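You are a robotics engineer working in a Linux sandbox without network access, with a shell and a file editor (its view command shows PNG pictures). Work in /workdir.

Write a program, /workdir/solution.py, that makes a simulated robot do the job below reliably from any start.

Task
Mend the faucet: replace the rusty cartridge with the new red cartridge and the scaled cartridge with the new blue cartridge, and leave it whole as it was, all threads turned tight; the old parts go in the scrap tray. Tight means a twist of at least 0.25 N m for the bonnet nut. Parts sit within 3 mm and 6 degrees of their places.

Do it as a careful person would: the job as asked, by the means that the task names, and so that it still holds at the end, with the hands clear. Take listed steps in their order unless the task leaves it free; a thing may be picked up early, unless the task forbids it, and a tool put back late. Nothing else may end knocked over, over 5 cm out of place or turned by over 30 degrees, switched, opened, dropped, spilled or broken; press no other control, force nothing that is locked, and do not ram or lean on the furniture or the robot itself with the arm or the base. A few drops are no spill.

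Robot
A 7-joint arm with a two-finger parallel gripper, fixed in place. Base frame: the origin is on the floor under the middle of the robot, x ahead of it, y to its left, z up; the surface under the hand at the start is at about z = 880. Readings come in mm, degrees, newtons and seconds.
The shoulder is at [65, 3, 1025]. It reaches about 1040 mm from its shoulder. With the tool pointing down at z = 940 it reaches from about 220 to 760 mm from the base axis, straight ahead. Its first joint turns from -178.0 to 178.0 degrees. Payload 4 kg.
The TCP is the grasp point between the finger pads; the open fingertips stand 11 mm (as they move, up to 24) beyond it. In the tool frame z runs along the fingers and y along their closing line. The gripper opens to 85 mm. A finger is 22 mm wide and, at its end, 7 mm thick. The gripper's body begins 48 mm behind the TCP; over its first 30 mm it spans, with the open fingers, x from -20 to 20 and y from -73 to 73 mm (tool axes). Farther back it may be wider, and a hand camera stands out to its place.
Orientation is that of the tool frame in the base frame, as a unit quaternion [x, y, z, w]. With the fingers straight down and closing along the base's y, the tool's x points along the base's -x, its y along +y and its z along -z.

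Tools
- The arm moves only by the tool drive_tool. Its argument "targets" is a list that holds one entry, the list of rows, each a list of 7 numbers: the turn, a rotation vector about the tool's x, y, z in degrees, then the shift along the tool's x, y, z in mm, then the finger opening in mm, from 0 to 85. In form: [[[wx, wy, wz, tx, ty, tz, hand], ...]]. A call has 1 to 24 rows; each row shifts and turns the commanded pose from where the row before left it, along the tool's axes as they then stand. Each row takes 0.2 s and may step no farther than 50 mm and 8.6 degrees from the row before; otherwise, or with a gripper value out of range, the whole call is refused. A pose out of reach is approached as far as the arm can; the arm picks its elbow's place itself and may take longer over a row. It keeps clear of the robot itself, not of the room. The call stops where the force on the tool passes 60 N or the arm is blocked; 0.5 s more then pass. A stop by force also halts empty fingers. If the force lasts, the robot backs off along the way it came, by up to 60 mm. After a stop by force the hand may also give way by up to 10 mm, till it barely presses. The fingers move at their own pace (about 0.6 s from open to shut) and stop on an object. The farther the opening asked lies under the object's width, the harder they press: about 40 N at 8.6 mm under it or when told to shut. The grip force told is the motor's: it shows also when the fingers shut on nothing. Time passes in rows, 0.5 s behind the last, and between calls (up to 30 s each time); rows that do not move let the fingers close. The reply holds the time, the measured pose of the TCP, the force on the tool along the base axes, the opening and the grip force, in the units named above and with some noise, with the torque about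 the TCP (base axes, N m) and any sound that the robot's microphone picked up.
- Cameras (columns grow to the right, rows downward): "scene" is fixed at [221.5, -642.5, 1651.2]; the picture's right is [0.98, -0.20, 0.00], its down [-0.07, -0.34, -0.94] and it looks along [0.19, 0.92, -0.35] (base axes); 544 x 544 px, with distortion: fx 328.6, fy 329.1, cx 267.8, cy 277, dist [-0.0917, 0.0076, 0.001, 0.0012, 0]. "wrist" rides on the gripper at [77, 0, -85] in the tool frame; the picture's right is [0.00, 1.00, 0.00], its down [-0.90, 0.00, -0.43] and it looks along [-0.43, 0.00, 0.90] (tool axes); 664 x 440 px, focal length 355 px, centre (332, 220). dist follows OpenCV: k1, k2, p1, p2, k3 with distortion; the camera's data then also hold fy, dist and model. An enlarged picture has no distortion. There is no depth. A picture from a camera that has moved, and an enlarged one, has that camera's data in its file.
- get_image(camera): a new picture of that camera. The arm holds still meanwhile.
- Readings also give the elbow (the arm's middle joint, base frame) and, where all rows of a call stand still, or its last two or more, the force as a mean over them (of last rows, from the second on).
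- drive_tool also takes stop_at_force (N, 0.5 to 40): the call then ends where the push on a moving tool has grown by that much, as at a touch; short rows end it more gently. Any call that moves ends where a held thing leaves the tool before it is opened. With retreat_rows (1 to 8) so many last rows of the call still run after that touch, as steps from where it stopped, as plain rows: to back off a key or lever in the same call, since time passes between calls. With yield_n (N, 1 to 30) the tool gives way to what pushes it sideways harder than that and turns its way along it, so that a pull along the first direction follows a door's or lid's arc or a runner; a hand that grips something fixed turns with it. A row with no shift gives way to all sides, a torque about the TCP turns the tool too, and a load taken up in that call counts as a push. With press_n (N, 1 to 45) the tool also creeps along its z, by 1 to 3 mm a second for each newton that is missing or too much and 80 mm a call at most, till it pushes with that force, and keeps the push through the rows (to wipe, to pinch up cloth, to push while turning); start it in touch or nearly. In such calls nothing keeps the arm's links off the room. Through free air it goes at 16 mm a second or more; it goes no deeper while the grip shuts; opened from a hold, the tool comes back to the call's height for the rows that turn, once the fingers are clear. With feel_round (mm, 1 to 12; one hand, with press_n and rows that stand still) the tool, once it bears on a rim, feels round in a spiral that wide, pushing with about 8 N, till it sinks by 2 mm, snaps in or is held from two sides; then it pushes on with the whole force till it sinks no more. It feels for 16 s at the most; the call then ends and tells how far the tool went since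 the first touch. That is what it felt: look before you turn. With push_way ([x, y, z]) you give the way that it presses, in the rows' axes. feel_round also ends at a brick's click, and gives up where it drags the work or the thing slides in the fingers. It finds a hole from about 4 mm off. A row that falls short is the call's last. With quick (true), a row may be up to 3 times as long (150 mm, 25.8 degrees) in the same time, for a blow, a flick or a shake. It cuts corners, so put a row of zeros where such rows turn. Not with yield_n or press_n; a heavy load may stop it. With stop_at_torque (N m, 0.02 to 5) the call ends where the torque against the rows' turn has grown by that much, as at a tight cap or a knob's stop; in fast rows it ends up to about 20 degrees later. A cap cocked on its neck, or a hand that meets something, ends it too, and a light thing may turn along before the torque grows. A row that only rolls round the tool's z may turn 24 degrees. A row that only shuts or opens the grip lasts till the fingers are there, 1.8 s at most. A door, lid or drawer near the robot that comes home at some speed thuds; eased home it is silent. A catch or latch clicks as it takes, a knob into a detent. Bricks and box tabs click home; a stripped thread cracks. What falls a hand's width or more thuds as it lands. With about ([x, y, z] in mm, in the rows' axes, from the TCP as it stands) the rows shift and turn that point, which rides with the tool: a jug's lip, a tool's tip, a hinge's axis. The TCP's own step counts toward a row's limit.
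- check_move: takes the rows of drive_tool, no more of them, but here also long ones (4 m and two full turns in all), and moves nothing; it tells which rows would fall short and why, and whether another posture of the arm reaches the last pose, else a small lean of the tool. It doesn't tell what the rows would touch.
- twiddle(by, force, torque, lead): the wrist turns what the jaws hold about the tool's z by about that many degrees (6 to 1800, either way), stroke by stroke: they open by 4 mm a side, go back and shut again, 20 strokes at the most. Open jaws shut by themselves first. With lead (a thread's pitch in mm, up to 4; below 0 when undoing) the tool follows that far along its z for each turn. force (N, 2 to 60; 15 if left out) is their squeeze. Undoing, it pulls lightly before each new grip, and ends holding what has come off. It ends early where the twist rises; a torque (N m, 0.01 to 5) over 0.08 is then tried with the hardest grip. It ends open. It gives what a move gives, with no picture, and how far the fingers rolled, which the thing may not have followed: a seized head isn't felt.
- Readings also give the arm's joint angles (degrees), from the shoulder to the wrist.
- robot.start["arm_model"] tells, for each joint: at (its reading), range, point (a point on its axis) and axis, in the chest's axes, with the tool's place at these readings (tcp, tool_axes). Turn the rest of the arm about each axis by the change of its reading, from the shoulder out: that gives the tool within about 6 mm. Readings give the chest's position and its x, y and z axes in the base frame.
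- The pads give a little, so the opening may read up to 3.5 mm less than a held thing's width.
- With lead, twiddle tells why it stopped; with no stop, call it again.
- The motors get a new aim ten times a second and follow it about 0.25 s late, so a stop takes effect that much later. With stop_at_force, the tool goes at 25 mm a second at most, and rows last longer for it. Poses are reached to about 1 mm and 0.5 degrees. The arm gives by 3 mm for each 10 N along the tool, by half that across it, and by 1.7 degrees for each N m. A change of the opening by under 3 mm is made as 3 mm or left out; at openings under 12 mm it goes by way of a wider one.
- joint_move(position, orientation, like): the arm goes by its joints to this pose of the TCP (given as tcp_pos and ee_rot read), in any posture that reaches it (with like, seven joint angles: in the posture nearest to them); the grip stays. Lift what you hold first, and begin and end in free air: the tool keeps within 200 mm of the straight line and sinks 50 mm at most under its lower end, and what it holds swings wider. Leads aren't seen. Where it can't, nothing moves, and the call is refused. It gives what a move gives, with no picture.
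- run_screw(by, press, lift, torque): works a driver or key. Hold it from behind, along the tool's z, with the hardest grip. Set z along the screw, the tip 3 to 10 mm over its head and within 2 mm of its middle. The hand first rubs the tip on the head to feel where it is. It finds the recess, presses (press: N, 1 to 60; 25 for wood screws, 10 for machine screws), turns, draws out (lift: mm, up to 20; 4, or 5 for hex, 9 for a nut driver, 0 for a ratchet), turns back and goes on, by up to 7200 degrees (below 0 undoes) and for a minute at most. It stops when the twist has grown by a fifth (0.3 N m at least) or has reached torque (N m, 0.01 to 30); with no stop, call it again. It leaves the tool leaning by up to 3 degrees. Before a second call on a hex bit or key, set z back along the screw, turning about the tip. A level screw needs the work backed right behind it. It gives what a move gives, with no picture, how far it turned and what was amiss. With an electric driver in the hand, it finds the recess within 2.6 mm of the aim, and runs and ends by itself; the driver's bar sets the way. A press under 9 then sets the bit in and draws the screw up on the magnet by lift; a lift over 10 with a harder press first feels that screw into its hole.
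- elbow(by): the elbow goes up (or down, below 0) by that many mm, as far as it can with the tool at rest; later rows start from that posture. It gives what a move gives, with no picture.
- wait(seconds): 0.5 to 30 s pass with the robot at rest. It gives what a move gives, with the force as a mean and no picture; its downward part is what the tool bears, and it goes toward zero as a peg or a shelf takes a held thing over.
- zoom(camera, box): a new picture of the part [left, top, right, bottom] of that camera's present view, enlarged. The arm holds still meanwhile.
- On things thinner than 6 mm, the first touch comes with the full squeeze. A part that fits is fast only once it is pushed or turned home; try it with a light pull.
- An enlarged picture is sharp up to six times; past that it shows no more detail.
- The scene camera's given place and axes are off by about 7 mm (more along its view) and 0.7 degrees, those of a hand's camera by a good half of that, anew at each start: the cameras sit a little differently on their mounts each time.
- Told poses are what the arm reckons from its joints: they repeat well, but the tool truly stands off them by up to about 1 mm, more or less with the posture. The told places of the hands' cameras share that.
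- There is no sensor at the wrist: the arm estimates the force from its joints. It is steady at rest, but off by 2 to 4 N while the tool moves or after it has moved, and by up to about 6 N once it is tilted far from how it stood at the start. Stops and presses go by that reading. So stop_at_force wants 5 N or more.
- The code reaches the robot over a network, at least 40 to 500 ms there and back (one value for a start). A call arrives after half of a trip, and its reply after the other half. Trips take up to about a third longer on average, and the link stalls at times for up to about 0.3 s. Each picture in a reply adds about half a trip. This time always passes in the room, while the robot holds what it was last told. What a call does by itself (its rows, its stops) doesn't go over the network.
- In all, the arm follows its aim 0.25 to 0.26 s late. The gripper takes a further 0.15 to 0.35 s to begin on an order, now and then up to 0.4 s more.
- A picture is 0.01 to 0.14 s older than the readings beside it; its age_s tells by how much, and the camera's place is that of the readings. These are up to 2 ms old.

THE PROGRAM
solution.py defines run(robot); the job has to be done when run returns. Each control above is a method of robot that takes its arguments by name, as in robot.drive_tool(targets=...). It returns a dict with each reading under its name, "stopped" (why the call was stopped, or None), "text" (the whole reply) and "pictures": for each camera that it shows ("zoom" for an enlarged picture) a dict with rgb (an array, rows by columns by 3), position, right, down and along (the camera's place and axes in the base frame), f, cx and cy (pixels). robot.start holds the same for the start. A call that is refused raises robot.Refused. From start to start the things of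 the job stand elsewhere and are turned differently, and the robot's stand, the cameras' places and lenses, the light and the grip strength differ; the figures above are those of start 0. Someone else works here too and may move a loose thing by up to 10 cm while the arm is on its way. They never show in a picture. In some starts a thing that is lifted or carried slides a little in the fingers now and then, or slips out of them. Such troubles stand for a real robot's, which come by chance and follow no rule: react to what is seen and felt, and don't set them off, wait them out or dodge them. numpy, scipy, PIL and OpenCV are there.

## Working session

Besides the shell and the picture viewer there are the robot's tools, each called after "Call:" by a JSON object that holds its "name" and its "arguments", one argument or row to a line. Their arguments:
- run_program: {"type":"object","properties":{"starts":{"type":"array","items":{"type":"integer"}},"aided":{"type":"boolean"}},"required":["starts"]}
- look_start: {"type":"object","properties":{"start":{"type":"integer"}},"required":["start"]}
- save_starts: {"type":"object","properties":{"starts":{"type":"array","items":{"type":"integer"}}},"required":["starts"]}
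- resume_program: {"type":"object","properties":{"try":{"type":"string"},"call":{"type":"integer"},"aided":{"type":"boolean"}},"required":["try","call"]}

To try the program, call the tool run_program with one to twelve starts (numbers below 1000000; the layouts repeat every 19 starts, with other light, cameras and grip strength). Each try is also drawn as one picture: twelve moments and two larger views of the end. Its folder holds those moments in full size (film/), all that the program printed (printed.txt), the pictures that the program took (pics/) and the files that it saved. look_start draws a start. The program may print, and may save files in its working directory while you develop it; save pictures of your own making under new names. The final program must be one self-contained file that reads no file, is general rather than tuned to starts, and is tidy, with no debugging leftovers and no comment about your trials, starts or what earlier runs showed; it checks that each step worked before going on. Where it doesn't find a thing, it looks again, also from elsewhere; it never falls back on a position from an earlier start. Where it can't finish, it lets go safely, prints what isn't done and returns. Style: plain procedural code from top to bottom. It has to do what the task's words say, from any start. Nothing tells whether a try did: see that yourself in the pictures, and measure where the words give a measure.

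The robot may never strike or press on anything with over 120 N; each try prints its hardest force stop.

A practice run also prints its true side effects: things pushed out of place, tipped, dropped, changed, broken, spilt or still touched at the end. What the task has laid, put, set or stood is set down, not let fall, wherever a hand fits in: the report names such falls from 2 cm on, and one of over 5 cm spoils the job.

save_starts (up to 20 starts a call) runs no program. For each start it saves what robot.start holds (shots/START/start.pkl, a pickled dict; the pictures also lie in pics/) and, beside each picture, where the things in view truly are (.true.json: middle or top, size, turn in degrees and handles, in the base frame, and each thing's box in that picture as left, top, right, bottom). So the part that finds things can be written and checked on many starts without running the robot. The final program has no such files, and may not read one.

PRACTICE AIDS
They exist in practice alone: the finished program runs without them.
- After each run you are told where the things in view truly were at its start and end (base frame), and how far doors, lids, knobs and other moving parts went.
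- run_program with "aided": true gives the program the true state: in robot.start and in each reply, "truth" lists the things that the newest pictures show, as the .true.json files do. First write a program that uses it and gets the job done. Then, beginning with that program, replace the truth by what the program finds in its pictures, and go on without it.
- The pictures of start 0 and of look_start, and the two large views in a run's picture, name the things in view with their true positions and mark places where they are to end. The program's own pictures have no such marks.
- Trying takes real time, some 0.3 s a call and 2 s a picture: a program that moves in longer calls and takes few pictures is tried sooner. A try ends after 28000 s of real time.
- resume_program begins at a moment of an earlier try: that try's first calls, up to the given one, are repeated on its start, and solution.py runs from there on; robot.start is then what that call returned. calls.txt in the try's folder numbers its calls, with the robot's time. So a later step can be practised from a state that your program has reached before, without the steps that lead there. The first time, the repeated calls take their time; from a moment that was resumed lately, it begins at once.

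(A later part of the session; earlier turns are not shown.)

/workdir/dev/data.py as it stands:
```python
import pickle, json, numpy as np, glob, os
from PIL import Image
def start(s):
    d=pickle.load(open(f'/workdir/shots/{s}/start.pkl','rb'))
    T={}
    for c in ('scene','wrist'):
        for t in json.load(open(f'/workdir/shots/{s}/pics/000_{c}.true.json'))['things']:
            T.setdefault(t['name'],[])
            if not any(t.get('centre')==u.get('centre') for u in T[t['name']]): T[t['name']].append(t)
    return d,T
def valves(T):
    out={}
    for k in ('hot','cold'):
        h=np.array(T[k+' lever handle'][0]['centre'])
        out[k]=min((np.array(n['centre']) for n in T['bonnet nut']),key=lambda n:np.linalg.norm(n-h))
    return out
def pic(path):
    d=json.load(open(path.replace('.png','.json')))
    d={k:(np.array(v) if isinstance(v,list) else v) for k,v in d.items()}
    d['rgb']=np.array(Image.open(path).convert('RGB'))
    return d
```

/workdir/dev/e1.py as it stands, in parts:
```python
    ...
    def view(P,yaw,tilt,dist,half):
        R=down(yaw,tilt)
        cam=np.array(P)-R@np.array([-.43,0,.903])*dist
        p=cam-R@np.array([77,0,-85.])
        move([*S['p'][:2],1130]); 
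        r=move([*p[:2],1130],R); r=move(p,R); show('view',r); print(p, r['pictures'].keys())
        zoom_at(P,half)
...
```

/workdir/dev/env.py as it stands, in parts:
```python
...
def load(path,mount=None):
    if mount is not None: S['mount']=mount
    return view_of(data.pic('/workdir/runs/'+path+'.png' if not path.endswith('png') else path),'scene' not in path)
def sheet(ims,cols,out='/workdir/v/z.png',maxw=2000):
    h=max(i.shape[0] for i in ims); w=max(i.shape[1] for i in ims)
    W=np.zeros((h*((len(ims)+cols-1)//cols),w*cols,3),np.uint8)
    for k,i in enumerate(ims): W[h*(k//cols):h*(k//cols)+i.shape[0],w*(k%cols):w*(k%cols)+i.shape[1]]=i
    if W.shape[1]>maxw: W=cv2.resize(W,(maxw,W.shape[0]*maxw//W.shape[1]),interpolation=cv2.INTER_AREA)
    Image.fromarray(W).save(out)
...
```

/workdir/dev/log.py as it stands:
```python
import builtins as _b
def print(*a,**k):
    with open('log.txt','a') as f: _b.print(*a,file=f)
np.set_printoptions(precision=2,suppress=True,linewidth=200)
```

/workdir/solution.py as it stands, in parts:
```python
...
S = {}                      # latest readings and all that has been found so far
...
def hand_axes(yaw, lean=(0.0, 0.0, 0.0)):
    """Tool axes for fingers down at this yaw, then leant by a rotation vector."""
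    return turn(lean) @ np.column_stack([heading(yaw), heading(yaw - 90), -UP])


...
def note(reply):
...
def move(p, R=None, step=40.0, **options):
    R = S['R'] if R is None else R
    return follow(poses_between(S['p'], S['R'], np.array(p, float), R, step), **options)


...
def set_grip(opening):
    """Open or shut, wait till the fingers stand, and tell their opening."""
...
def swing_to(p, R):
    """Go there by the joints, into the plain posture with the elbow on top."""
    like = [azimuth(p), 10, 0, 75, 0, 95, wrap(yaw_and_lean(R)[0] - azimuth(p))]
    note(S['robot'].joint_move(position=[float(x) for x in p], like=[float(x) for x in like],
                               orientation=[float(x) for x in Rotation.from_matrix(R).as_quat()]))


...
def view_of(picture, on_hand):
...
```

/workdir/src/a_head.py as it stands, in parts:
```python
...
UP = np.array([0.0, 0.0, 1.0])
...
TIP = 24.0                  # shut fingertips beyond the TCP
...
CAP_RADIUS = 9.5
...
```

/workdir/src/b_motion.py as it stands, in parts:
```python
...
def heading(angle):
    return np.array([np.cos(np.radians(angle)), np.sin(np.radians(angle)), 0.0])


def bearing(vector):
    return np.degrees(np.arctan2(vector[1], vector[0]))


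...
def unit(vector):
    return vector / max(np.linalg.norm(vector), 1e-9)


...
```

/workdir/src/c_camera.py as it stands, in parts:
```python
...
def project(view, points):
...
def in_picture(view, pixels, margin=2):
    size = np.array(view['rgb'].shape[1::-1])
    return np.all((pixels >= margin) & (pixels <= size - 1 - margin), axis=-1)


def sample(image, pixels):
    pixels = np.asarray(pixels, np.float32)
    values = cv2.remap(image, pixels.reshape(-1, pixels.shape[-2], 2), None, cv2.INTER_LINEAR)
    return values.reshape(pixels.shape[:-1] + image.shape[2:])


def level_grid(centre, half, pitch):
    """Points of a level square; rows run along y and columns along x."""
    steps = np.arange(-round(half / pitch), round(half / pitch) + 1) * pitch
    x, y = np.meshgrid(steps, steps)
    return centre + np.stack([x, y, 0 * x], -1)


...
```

View /workdir/v/z.png

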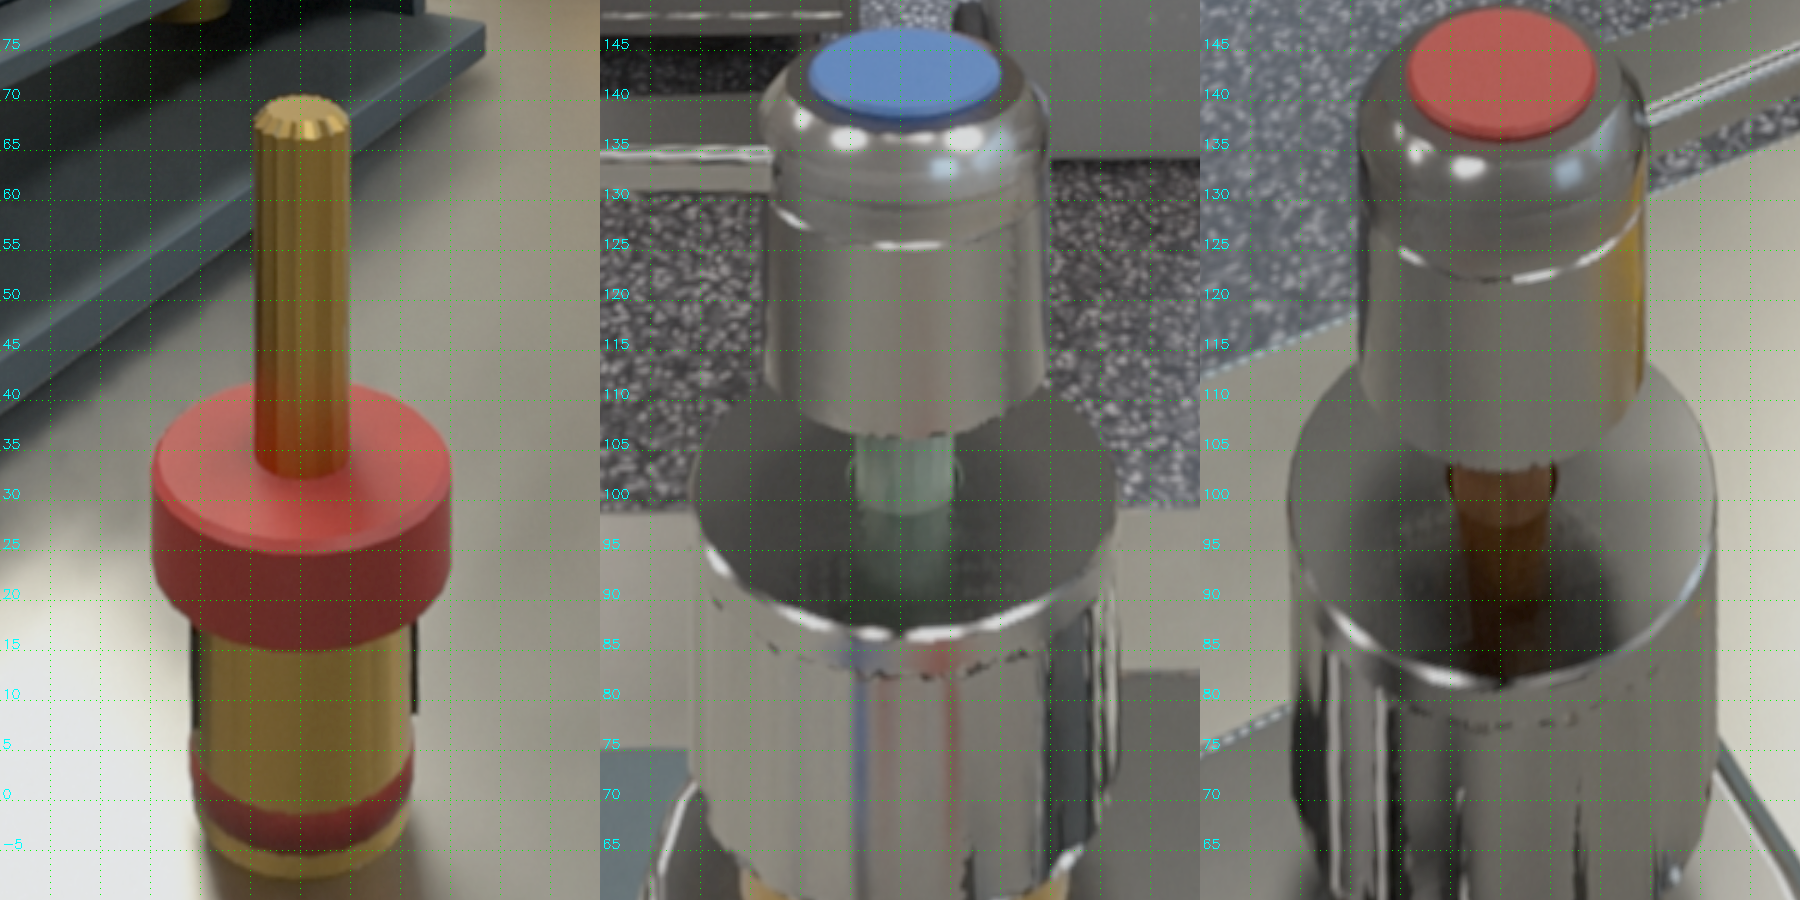

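```bash
cd /workdir; cat > src/e_fit.py <<'E'
# ---------------------------------------------------------------- fitting outlines

# A shape is a stack of drums (from, to, radius), with further circles (height, radius) on it.
CARTRIDGE = {'drums': [(0.3, 26, 10.9), (26.3, 34.5, 15.0), (34.5, 67.8, 4.8)], 'circles': [(69, 3.8)]}
NUT = {'drums': [(0.5, 25.5, 21.3)], 'circles': [(26, 5.5)]}
HANDLE = {'drums': [(0, 24, 14.2)], 'circles': [(28.3, CAP_RADIUS)], 'rounded': True}
SEAT = {'drums': [(0, 25.5, 16.8)], 'circles': [(26, 12.6)]}


def edge_field(view, blur):
    """Thin edges as doubled-angle vectors, blurred so that a clear edge reads 1 along its line."""
    if 'edges' not in view:
        light = cv2.GaussianBlur(np.sqrt(view['rgb'].astype(np.float32) + 8), (0, 0), 1.2)
        dx, dy = cv2.Sobel(light, -1, 1, 0) / 8, cv2.Sobel(light, -1, 0, 1) / 8
        field = np.dstack([(dx * dx - dy * dy).mean(-1), (2 * dx * dy).mean(-1)])
        size = np.linalg.norm(field, axis=-1) + 1e-9
        half = np.arctan2(field[..., 1], field[..., 0]) / 2
        across = np.dstack([np.cos(half), np.sin(half)])
        pixels = np.dstack(np.meshgrid(np.arange(size.shape[1]), np.arange(size.shape[0])))
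        crest = (size >= sample(size, pixels + across)) & (size > sample(size, pixels - across))
        weight = crest * size / (size + 0.06 ** 2) * np.abs(across).max(-1) ** -1
        view['edges'] = {0: (field * (weight / size)[..., None]).astype(np.float32)}
    blur = round(blur * 2) / 2
    if blur not in view['edges']:
        view['edges'][blur] = cv2.GaussianBlur(view['edges'][0], (0, 0), blur) * np.float32(2.5 * blur)
    return view['edges'][blur]


def outline(shape, eye):
    """Points and tangents of the shape's edges that show from the eye, all in the shape's axes."""
    points, tangents = [], []
    circles = list(shape['circles'])
    for low, high, radius in shape['drums']:
        circles += [(low, radius), (high, radius)]
        graze = np.degrees(np.arccos(min(radius / max(np.hypot(eye[0], eye[1]), 1e-6), 1.0)))
        heights = np.arange(low + 1, high, 2.0 * np.linalg.norm(eye) / max(np.hypot(eye[0], eye[1]), 1.0))
        for side in (-graze, graze) if graze > 30 else ():
            points.append(radius * heading(bearing(eye) + side) + heights[:, None] * UP)
            tangents.append(np.tile(UP, (len(heights), 1)))
    for height, radius in circles:
        angles = np.linspace(0, 2 * np.pi, int(radius * 2.5) + 12, endpoint=False)
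        ring = np.column_stack([np.cos(angles), np.sin(angles), 0 * angles])
        if shape.get('rounded') and height == shape['drums'][-1][1]:
            ring = ring[ring @ unit(eye * [1, 1, 0]) < 0.25 + (eye[2] > 0.97 * np.linalg.norm(eye))]
        points.append(radius * ring + height * UP)
        tangents.append(np.cross(UP, ring))
    for start, end in shape.get('lines', ()):
        line = np.linspace(start, end, int(np.linalg.norm(np.subtract(end, start)) / 2) + 2)
        points.append(line)
        tangents.append(np.tile(unit(line[-1] - line[0]), (len(line), 1)))
    points, tangents = np.vstack(points), np.vstack(tangents)
    sight = (eye - points) / np.linalg.norm(eye - points, axis=1, keepdims=True)
    rays = points[:, None] + np.arange(0.8, 75, 1.2)[:, None] * sight[:, None]
    out = np.hypot(rays[..., 0], rays[..., 1])
    shows = np.ones(len(points), bool)
    for low, high, radius in shape['drums']:
        shows &= ~((out < radius - 0.25) & (rays[..., 2] > low + 0.1) & (rays[..., 2] < high - 0.1)).any(1)
    return points[shows], tangents[shows]


def behind_fingers(view, points):
    """Which points the hand's own fingers hide."""
    p, R, width = view['hand']
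    eye, local = (view['p'] - p) @ R, (points - p) @ R
    rays = local[:, None] + np.linspace(0, 0.6, 50)[:, None] * (eye - local)[:, None]
    x, y, z = np.abs(rays[..., 0]), np.abs(rays[..., 1]) - width / 2, rays[..., 2]
    tip = fingertip(width)
    pad = (x < 12) & (y > -0.5) & (y < 15) & (z < tip + 1)
    link = (x < 20) & (y > 2) & (y < 45) & (z < tip - 36)
    return (pad | link).any(1)


def fingertip(width):
    """How far the fingertips stand beyond the TCP at this opening."""
    return TIP - 13 * (width / 85) ** 2.4


def seen_outline(view, shape, foot, axes):
    """The outline in the base frame, without what the fingers hide or the picture cuts off."""
    points, tangents = outline(shape, (view['p'] - foot) @ axes)
    points, tangents = foot + points @ axes.T, tangents @ axes.T
    shows = in_picture(view, project(view, points), 4)
    if 'hand' in view:
        shows &= ~behind_fingers(view, points)
    return points[shows], tangents[shows]


def agreement(view, points, tangents, slack):
    """Share of an outline that lies on edges of its own direction, within about `slack` mm."""
    pixels = project(view, points)
    along = project(view, points + 0.5 * tangents) - pixels
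    x, y = along[..., 0], along[..., 1]
    wanted = np.stack([y * y - x * x, -2 * x * y], -1) / (x * x + y * y + 1e-9)[..., None]
    depth = (points.reshape(-1, 3)[0] - view['p']) @ view['R'][:, 2]
    field = edge_field(view, max(1.0, slack * view['f'][0] / depth))
    return np.clip((sample(field, pixels) * wanted).sum(-1), -0.5, 1).mean(-1)


def fit_level(view, shape, foot, axes, reach):
    """Slide the shape on its level to where its outline fits the picture best: foot and share."""
    share = 0.0
    for half, pitch in ((reach, max(0.5, reach / 30)), (1.5, 0.25), (0.4, 0.1)):
        points, tangents = seen_outline(view, shape, foot, axes)
        if len(points) < 20:
            return foot, 0.0
        shifts = level_grid(np.zeros(3), half, pitch).reshape(-1, 3)
        shares = agreement(view, points + shifts[:, None], tangents, max(0.3, 0.8 * pitch))
        foot, share = foot + shifts[shares.argmax()], float(shares.max())
    return foot, share


E
cat >> dev/env.py <<'E'
def hand_of(v,width):
    # tool pose from the told camera pose
    Rc=np.array([[0,-0.9032,-0.4292],[1,0,0],[0,-0.4292,0.9032]])
    R=v['told_R']@Rc.T
    return (v['told_p']-R@np.array([77,0,-85.]),R,width)
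def draw(v,shape,foot,axes,im=None,col=(0,255,0),k=1):
    im=cv2.resize(v['rgb'],None,fx=k,fy=k,interpolation=cv2.INTER_CUBIC) if im is None else im
    pts,_=seen_outline(v,shape,foot,axes)
    for u in project(v,pts): cv2.circle(im,(int((u[0]+.5)*k*16-8),int((u[1]+.5)*k*16-8)),20,col,-1,cv2.LINE_AA,4)
    return im
def label(im,t): cv2.putText(im,t,(3,16),0,0.55,(0,0,0),3); cv2.putText(im,t,(3,16),0,0.55,(0,255,255),1); return im
E
cat > /tmp/a.py <<'E'
exec(open('/workdir/dev/env.py').read())
import time
H=np.array([530.5,173.9,0]); C=np.array([327.3,173.8,0]); I=np.eye(3)
def stack(*parts):
    return {'drums':[(a+z,b+z,r) for s,z in parts for a,b,r in s['drums']],'circles':[(h+z,r) for s,z in parts for h,r in s['circles']]}
cases=[('003_start0/pics/006_zoom',CARTRIDGE,[368,52,880],85),('003_start0/pics/011_zoom',CARTRIDGE,[368,52,880],85),('003_start0/pics/023_zoom',CARTRIDGE,[291,80,880],85),
('003_start0/pics/034_zoom',HANDLE,C+995*UP,85),('006_start0/pics/149_zoom',NUT,[500,75,880],56),('006_start0/pics/149_zoom',HANDLE,[480,20,880],56),
('006_start0/pics/156_zoom',stack((CARTRIDGE,0),(SEAT,0)),H+944*UP,56),('006_start0/pics/160_zoom',stack((CARTRIDGE,0),(SEAT,0)),H+944*UP,56),
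('006_start0/pics/190_zoom',SEAT,H+944*UP,56),('006_start0/pics/194_zoom',SEAT,H+944*UP,56),('006_start0/pics/197_zoom',SEAT,H+944*UP,56),('006_start0/pics/171_zoom',NUT,[500,75,880],9)]
ims=[]
for f,sh,p,w in cases:
    v=load(f); v['hand']=hand_of(v,w); t=time.time()
    q,s=fit_level(v,sh,np.array(p,float),I,8); print(f,q,s,time.time()-t)
    ims.append(label(draw(v,sh,q,I),'%s %.2f'%(q,s)))
sheet(ims,3)
E
python3 /tmp/a.py
```

```text
003_start0/pics/006_zoom [367.8   51.15 880.  ] 0.5891255047842134 0.14414358139038086
003_start0/pics/011_zoom [366.6  50.5 880. ] 0.6769607428170993 0.16272664070129395
003_start0/pics/023_zoom [289.9   78.75 880.  ] 0.6906343656438164 0.1276543140411377
003_start0/pics/034_zoom [327.9  173.55 995.  ] 0.7941911184691771 0.09183216094970703
006_start0/pics/149_zoom [499.75  74.15 880.  ] 0.7418758270551632 0.10338950157165527
006_start0/pics/149_zoom [478.75  17.6  880.  ] 0.623789890069203 0.08733773231506348
006_start0/pics/156_zoom [529.75 173.05 944.  ] 0.6521306610256802 0.11797142028808594
006_start0/pics/160_zoom [530.15 173.5  944.  ] 0.5623539975326222 0.11704182624816895
006_start0/pics/190_zoom [531.  173.4 944. ] 0.5990624331588987 0.10469651222229004
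006_start0/pics/194_zoom [530.35 173.25 944.  ] 0.6493359639806194 0.08519744873046875
006_start0/pics/197_zoom [530.15 173.05 944.  ] 0.781010193652315 0.0937051773071289Traceback (most recent call last):
  File "/tmp/a.py", line 12, in <module>
    v=load(f); v['hand']=hand_of(v,w); t=time.time()
  File "<string>", line 10, in load
  File "/workdir/dev/data.py", line 18, in pic
    d=json.load(open(path.replace('.png','.json')))
                ~~~~^^^^^^^^^^^^^^^^^^^^^^^^^^^^^^
FileNotFoundError: [Errno 2] No such file or directory: '/workdir/runs/006_start0/pics/171_zoom.json'
```

View /workdir/v/z.png

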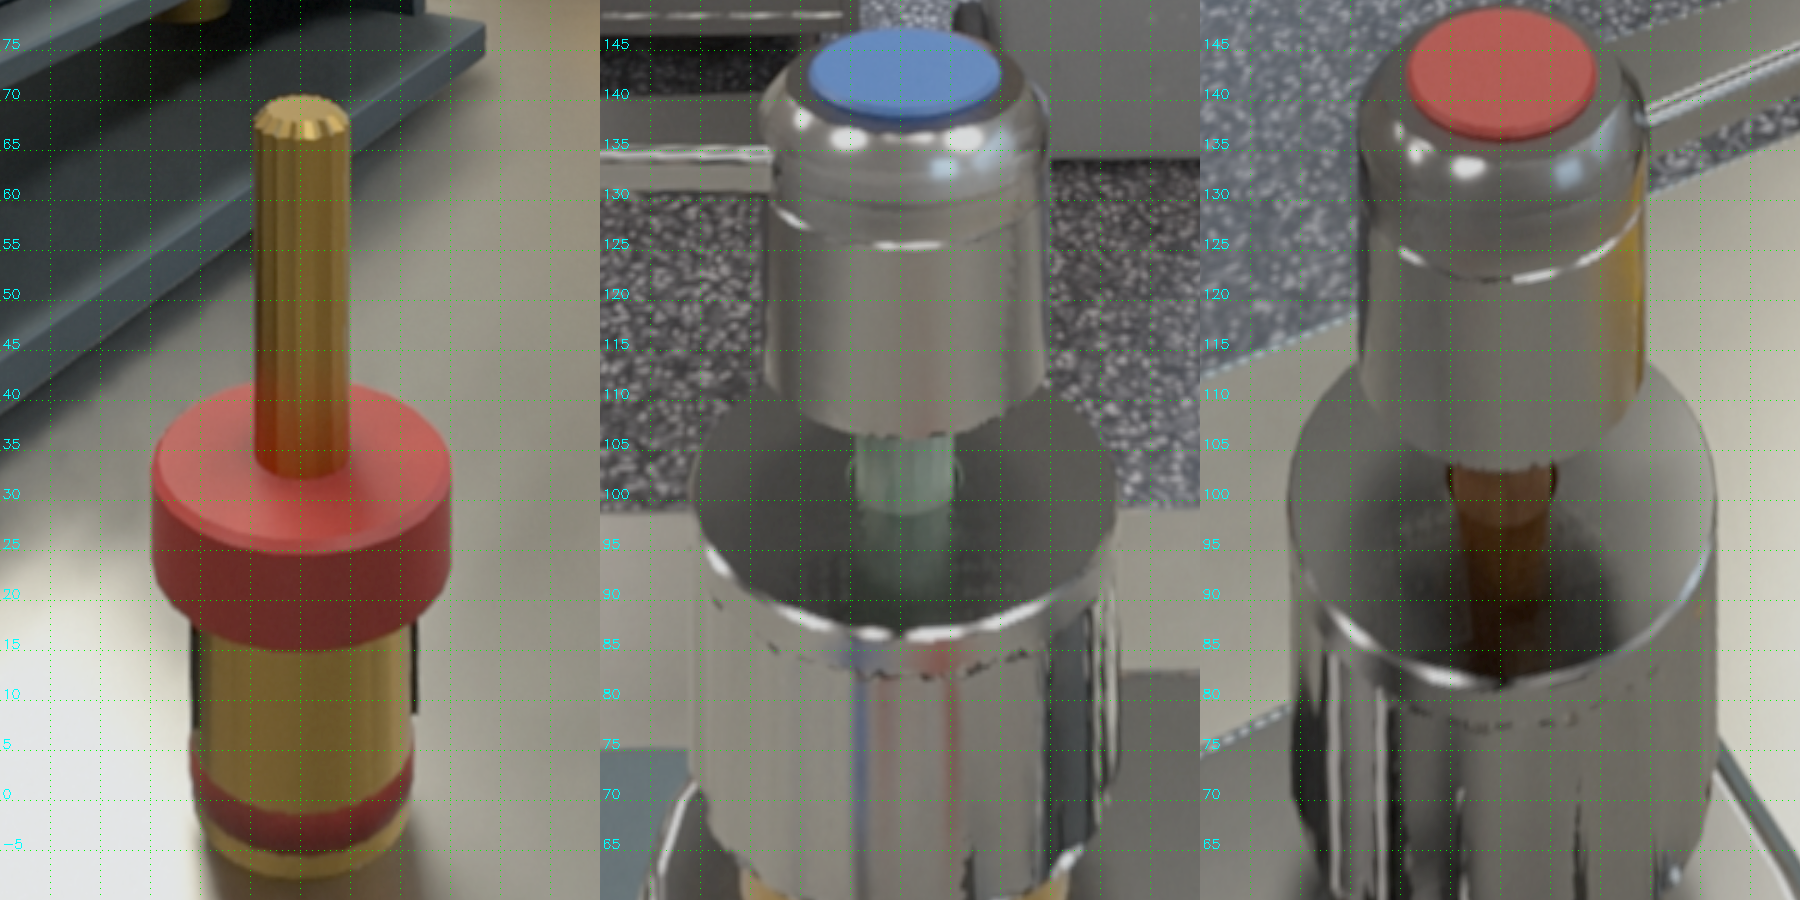

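```bash
cd /workdir; ls runs/006_start0/pics/*zoom.png runs/00[4578]*/pics/*zoom.png runs/01[012]*/pics/*zoom.png 2>/dev/null | tr '\n' ' '; sed -i 's/171_zoom/177_zoom/' /tmp/a.py; python3 /tmp/a.py | tail -1
```

```text
runs/004_start0/pics/024_zoom.png runs/004_start0/pics/035_zoom.png runs/004_start0/pics/042_zoom.png runs/005_start0/pics/204_zoom.png runs/005_start0/pics/213_zoom.png runs/005_start0/pics/219_zoom.png runs/005_start0/pics/223_zoom.png runs/006_start0/pics/140_zoom.png runs/006_start0/pics/149_zoom.png runs/006_start0/pics/156_zoom.png runs/006_start0/pics/160_zoom.png runs/006_start0/pics/177_zoom.png runs/006_start0/pics/190_zoom.png runs/006_start0/pics/194_zoom.png runs/006_start0/pics/197_zoom.png runs/007_start0/pics/156_zoom.png runs/007_start0/pics/162_zoom.png runs/007_start0/pics/171_zoom.png runs/007_start0/pics/177_zoom.png runs/007_start0/pics/186_zoom.png runs/007_start0/pics/198_zoom.png runs/008_start0/pics/199_zoom.png runs/008_start0/pics/205_zoom.png runs/008_start0/pics/214_zoom.png runs/008_start0/pics/221_zoom.png runs/008_start0/pics/237_zoom.png runs/008_start0/pics/250_zoom.png 006_start0/pics/177_zoom [499.85  73.75 880.  ] 0.7504717345310713 0.07157182693481445
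```

View /workdir/v/z.png

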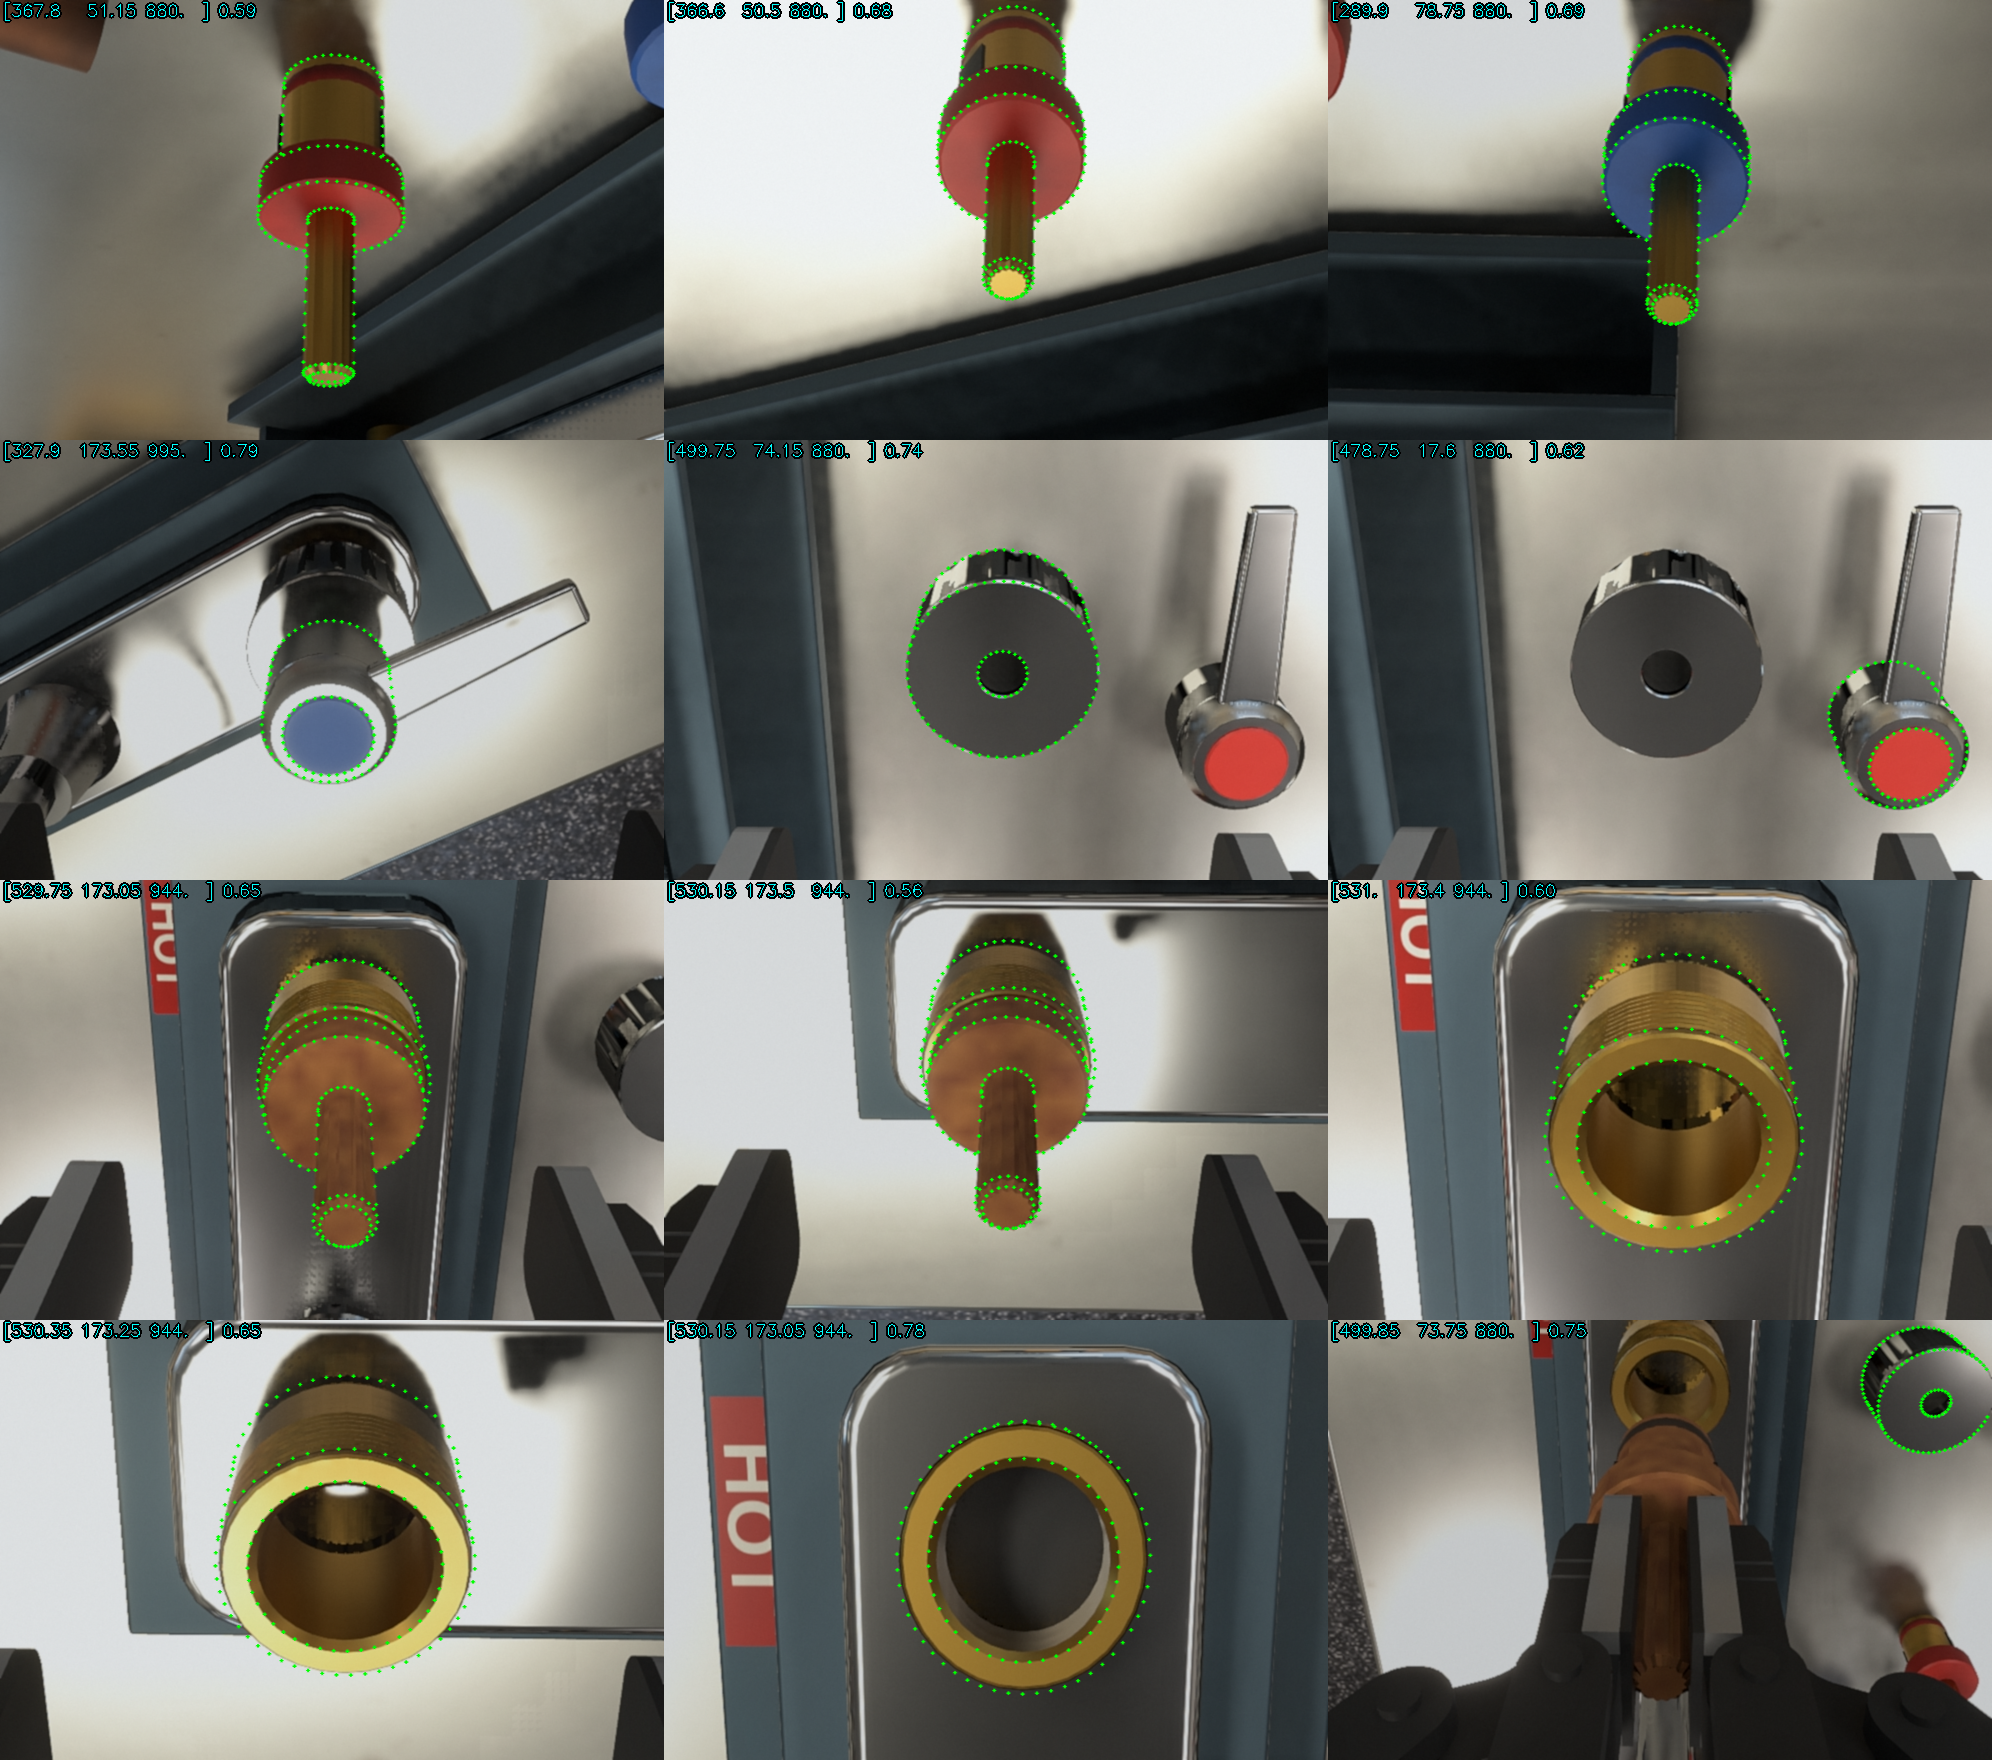

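```bash
cd /workdir; cat > dev/x2.py <<'E'
def run(robot):
    S.update(robot=robot, mount=np.zeros(6), bench=880.0, grip=85)
    note(robot.start)
    sc=view_of(robot.start['pictures']['scene'],False)
    p=np.array([420,-60,1180.]); b=bearing(sc['p']-p)
    swing_to(p,hand_axes(b))
    def shot(P,half):
        u=project(sc,P); h=half*sc['f'][0]/((P-sc['p'])@sc['R'][:,2])
        robot.zoom(camera='scene',box=[int(u[0]-h),int(u[1]-h),int(u[0]+h),int(u[1]+h)])
        print(S['p'],S['R'].tolist(),S['width'])
    for g in (85,43,0):
        set_grip(g); shot(p+70*UP,150)
    move(p,hand_axes(b+90)); shot(p+70*UP,150)
    move(p,hand_axes(b+90,-30*heading(b+90))); shot(p+70*UP,150)
    move(p,hand_axes(b+90))
    move(p,hand_axes(b,-30*heading(b+90))); set_grip(56); shot(p+70*UP,150)
E
cat src/[a-e]_*.py dev/log.py dev/x2.py > solution.py
cat > /tmp/a.py <<'E'
exec(open('/workdir/dev/env.py').read())
H=np.array([530.5,173.9,880]); C=np.array([327.3,173.8,880]); m=(H+C)/2
ims=[]
for f in ('016_start0/pics/003_wrist','016_start0/pics/007_wrist','003_start0/pics/027_wrist','003_start0/pics/039_wrist'):
    try: v=load(f)
    except Exception as e: print(e); continue
    k=1.5; im=cv2.resize(v['rgb'],None,fx=k,fy=k); im=(255*(im/255.)**0.7).astype(np.uint8)
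    def poly(P,col):
        u=project(v,m+np.array(P,float))*k; cv2.polylines(im,[np.int32(u)],False,col,1,cv2.LINE_AA)
    for z,a,b in ((0,140,45),(55,140,45),(64,130,28)):
        poly([[a,b,z],[-a,b,z],[-a,-b,z],[a,-b,z],[a,b,z]],(0,255,0))
    th=np.radians(np.linspace(0,180,10))
    poly([[0,0,64]]+[[0,42-42*np.cos(t),161+42*np.sin(t)] for t in th]+[[0,84,140]],(255,0,255))
    ims.append(im)
sheet(ims,2)
E
ls runs/016_start0/pics | grep png | tr '\n' ' '; python3 /tmp/a.py
```

```text
000_scene.png 000_wrist.png 004_wrist.png 006_wrist.png 009_wrist.png 011_wrist.png 014_wrist.png 016_wrist.png 019_wrist.png 021_wrist.png 024_wrist.png 029_wrist.png 032_wrist.png 035_wrist.png 043_wrist.png 049_wrist.png 055_wrist.png [Errno 2] No such file or directory: '/workdir/runs/016_start0/pics/003_wrist.json'
[Errno 2] No such file or directory: '/workdir/runs/016_start0/pics/007_wrist.json'
```

Call:
{"name": "run_program", "arguments": {
  "starts": [22],
  "aided": true
}}

```text
start 22: the program ran to its end; ended at 31 s after 19 calls; force stops 0; side effects: none; picture: runs/018_start22/film.png
truly, at the start (base frame, mm): red cartridge middle [261.0, 75.0, 915.0], turned -14.0 degrees; blue cartridge middle [241.0, 140.0, 915.0], turned -11.0 degrees; bonnet nut middle [582.0, 25.0, 970.0], turned -180.0 degrees; hot lever handle middle [603.0, 25.0, 1009.0], turned 180.0 degrees; bonnet nut middle [378.0, 25.0, 970.0], turned -180.0 degrees; cold lever handle middle [357.0, 25.0, 1009.0], turned 180.0 degrees; faucet scrap top [718.0, -30.0, 884.0], turned 155.0 degrees; faucet stand middle [480.0, 40.0, 985.0], turned 180.0 degrees
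truly, at the end (base frame, mm): red cartridge middle [261.0, 75.0, 915.0], turned -14.0 degrees; blue cartridge middle [241.0, 140.0, 915.0], turned -11.0 degrees; bonnet nut middle [582.0, 25.0, 970.0], turned -180.0 degrees; hot lever handle middle [603.0, 25.0, 1009.0], turned 180.0 degrees; bonnet nut middle [378.0, 25.0, 970.0], turned -180.0 degrees; cold lever handle middle [357.0, 25.0, 1009.0], turned 180.0 degrees; rusty cartridge middle [582.0, 25.0, 979.0], turned -180.0 degrees; scaled cartridge middle [378.0, 25.0, 979.0], turned -180.0 degrees; faucet scrap top [718.0, -30.0, 884.0], turned 155.0 degrees; faucet stand middle [480.0, 40.0, 985.0], turned 180.0 degrees; copper pipe piece middle [427.0, -250.0, 887.0], turned 94.0 degrees; copper pipe piece middle [358.0, -270.0, 887.0], turned 83.0 degrees; tool battery middle [595.0, -275.0, 910.0], turned -17.0 degrees; scrap tray middle [718.0, -30.0, 895.0], turned 155.0 degrees
```

View /workdir/v/z.png

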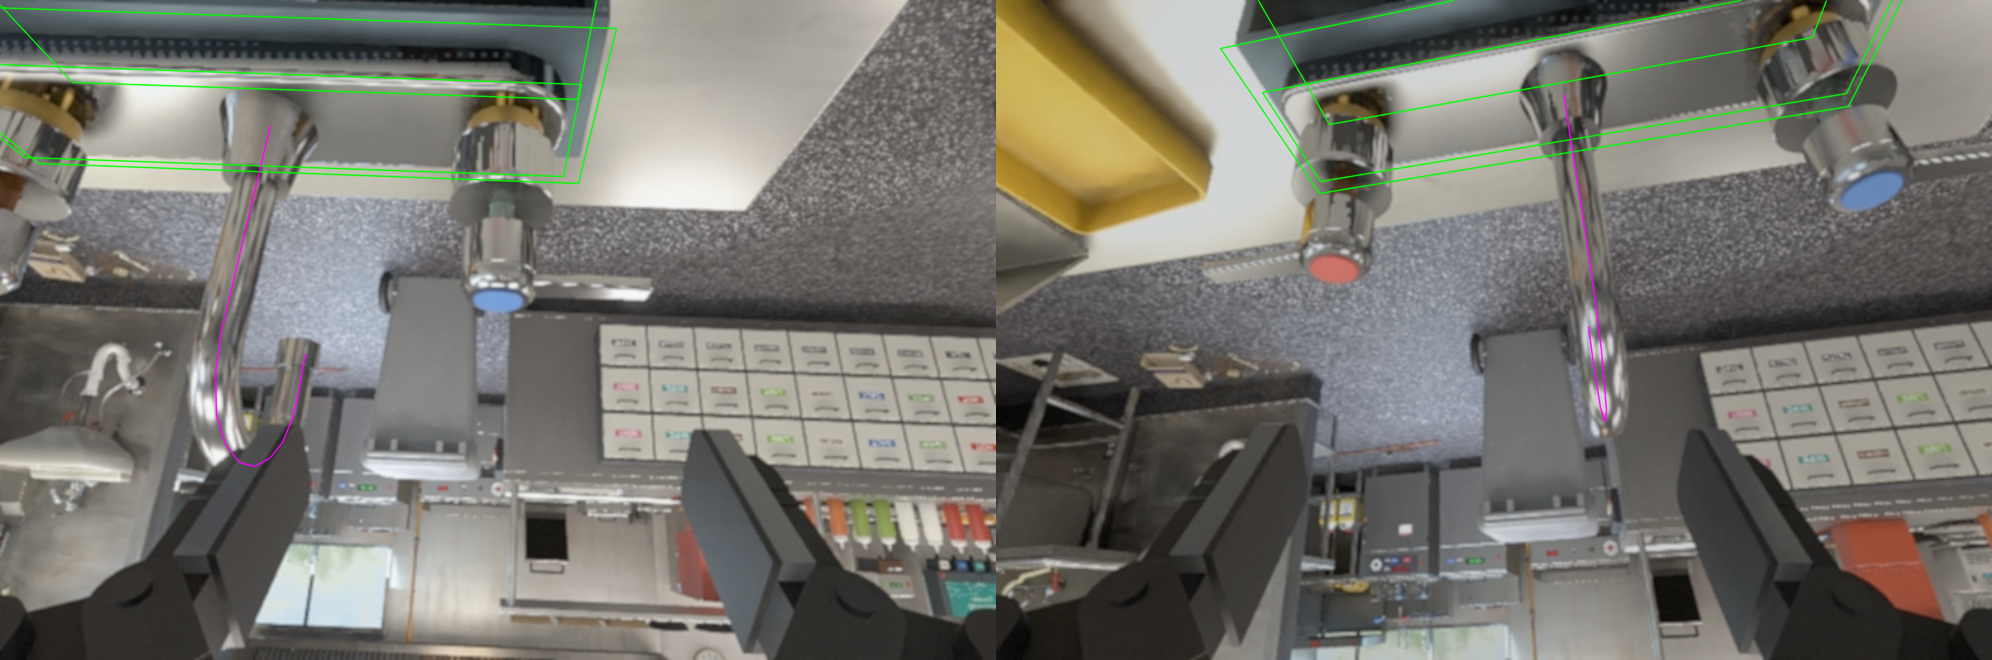

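```bash
cd /workdir; cat > /tmp/a.py <<'E'
exec(open('/workdir/dev/env.py').read())
import re
fs=sorted(glob.glob('runs/018_start22/pics/*zoom.png')); L=open('runs/018_start22/log.txt').read().splitlines()
ims=[]
for f,l in zip(fs,L):
    p=np.array(l[1:l.index(']')].split(),float); R=np.array(eval(l[l.index('[['):l.index(']]')+2]))
    v=view_of(data.pic(f),False)
    d=unit(v['p']-p); k=1 if abs(d@R[:,0])>abs(d@R[:,1]) else 0
    a=np.arange(-130,130,0.4); h=np.arange(-220,50,0.4)
    im=sample(v['rgb'],project(v,p+a[None,:,None]*R[:,k]+h[:,None,None]*R[:,2])).copy()
    im=(255*(im/255.)**0.6).astype(np.uint8)
    for x in range(-120,130,20): im[::5,int((x+130)/.4)]=(0,255,0); cv2.putText(im,str(x),(int((x+130)/.4)-10,12),0,0.35,(0,255,255))
    for z in range(-200,50,20): im[int((z+220)/.4),::5]=(0,255,0); cv2.putText(im,str(z),(2,int((z+220)/.4)-2),0,0.4,(0,255,255))
    ims.append(im)
sheet(ims,3)
E
python3 /tmp/a.py
```

```text
(no output)
```

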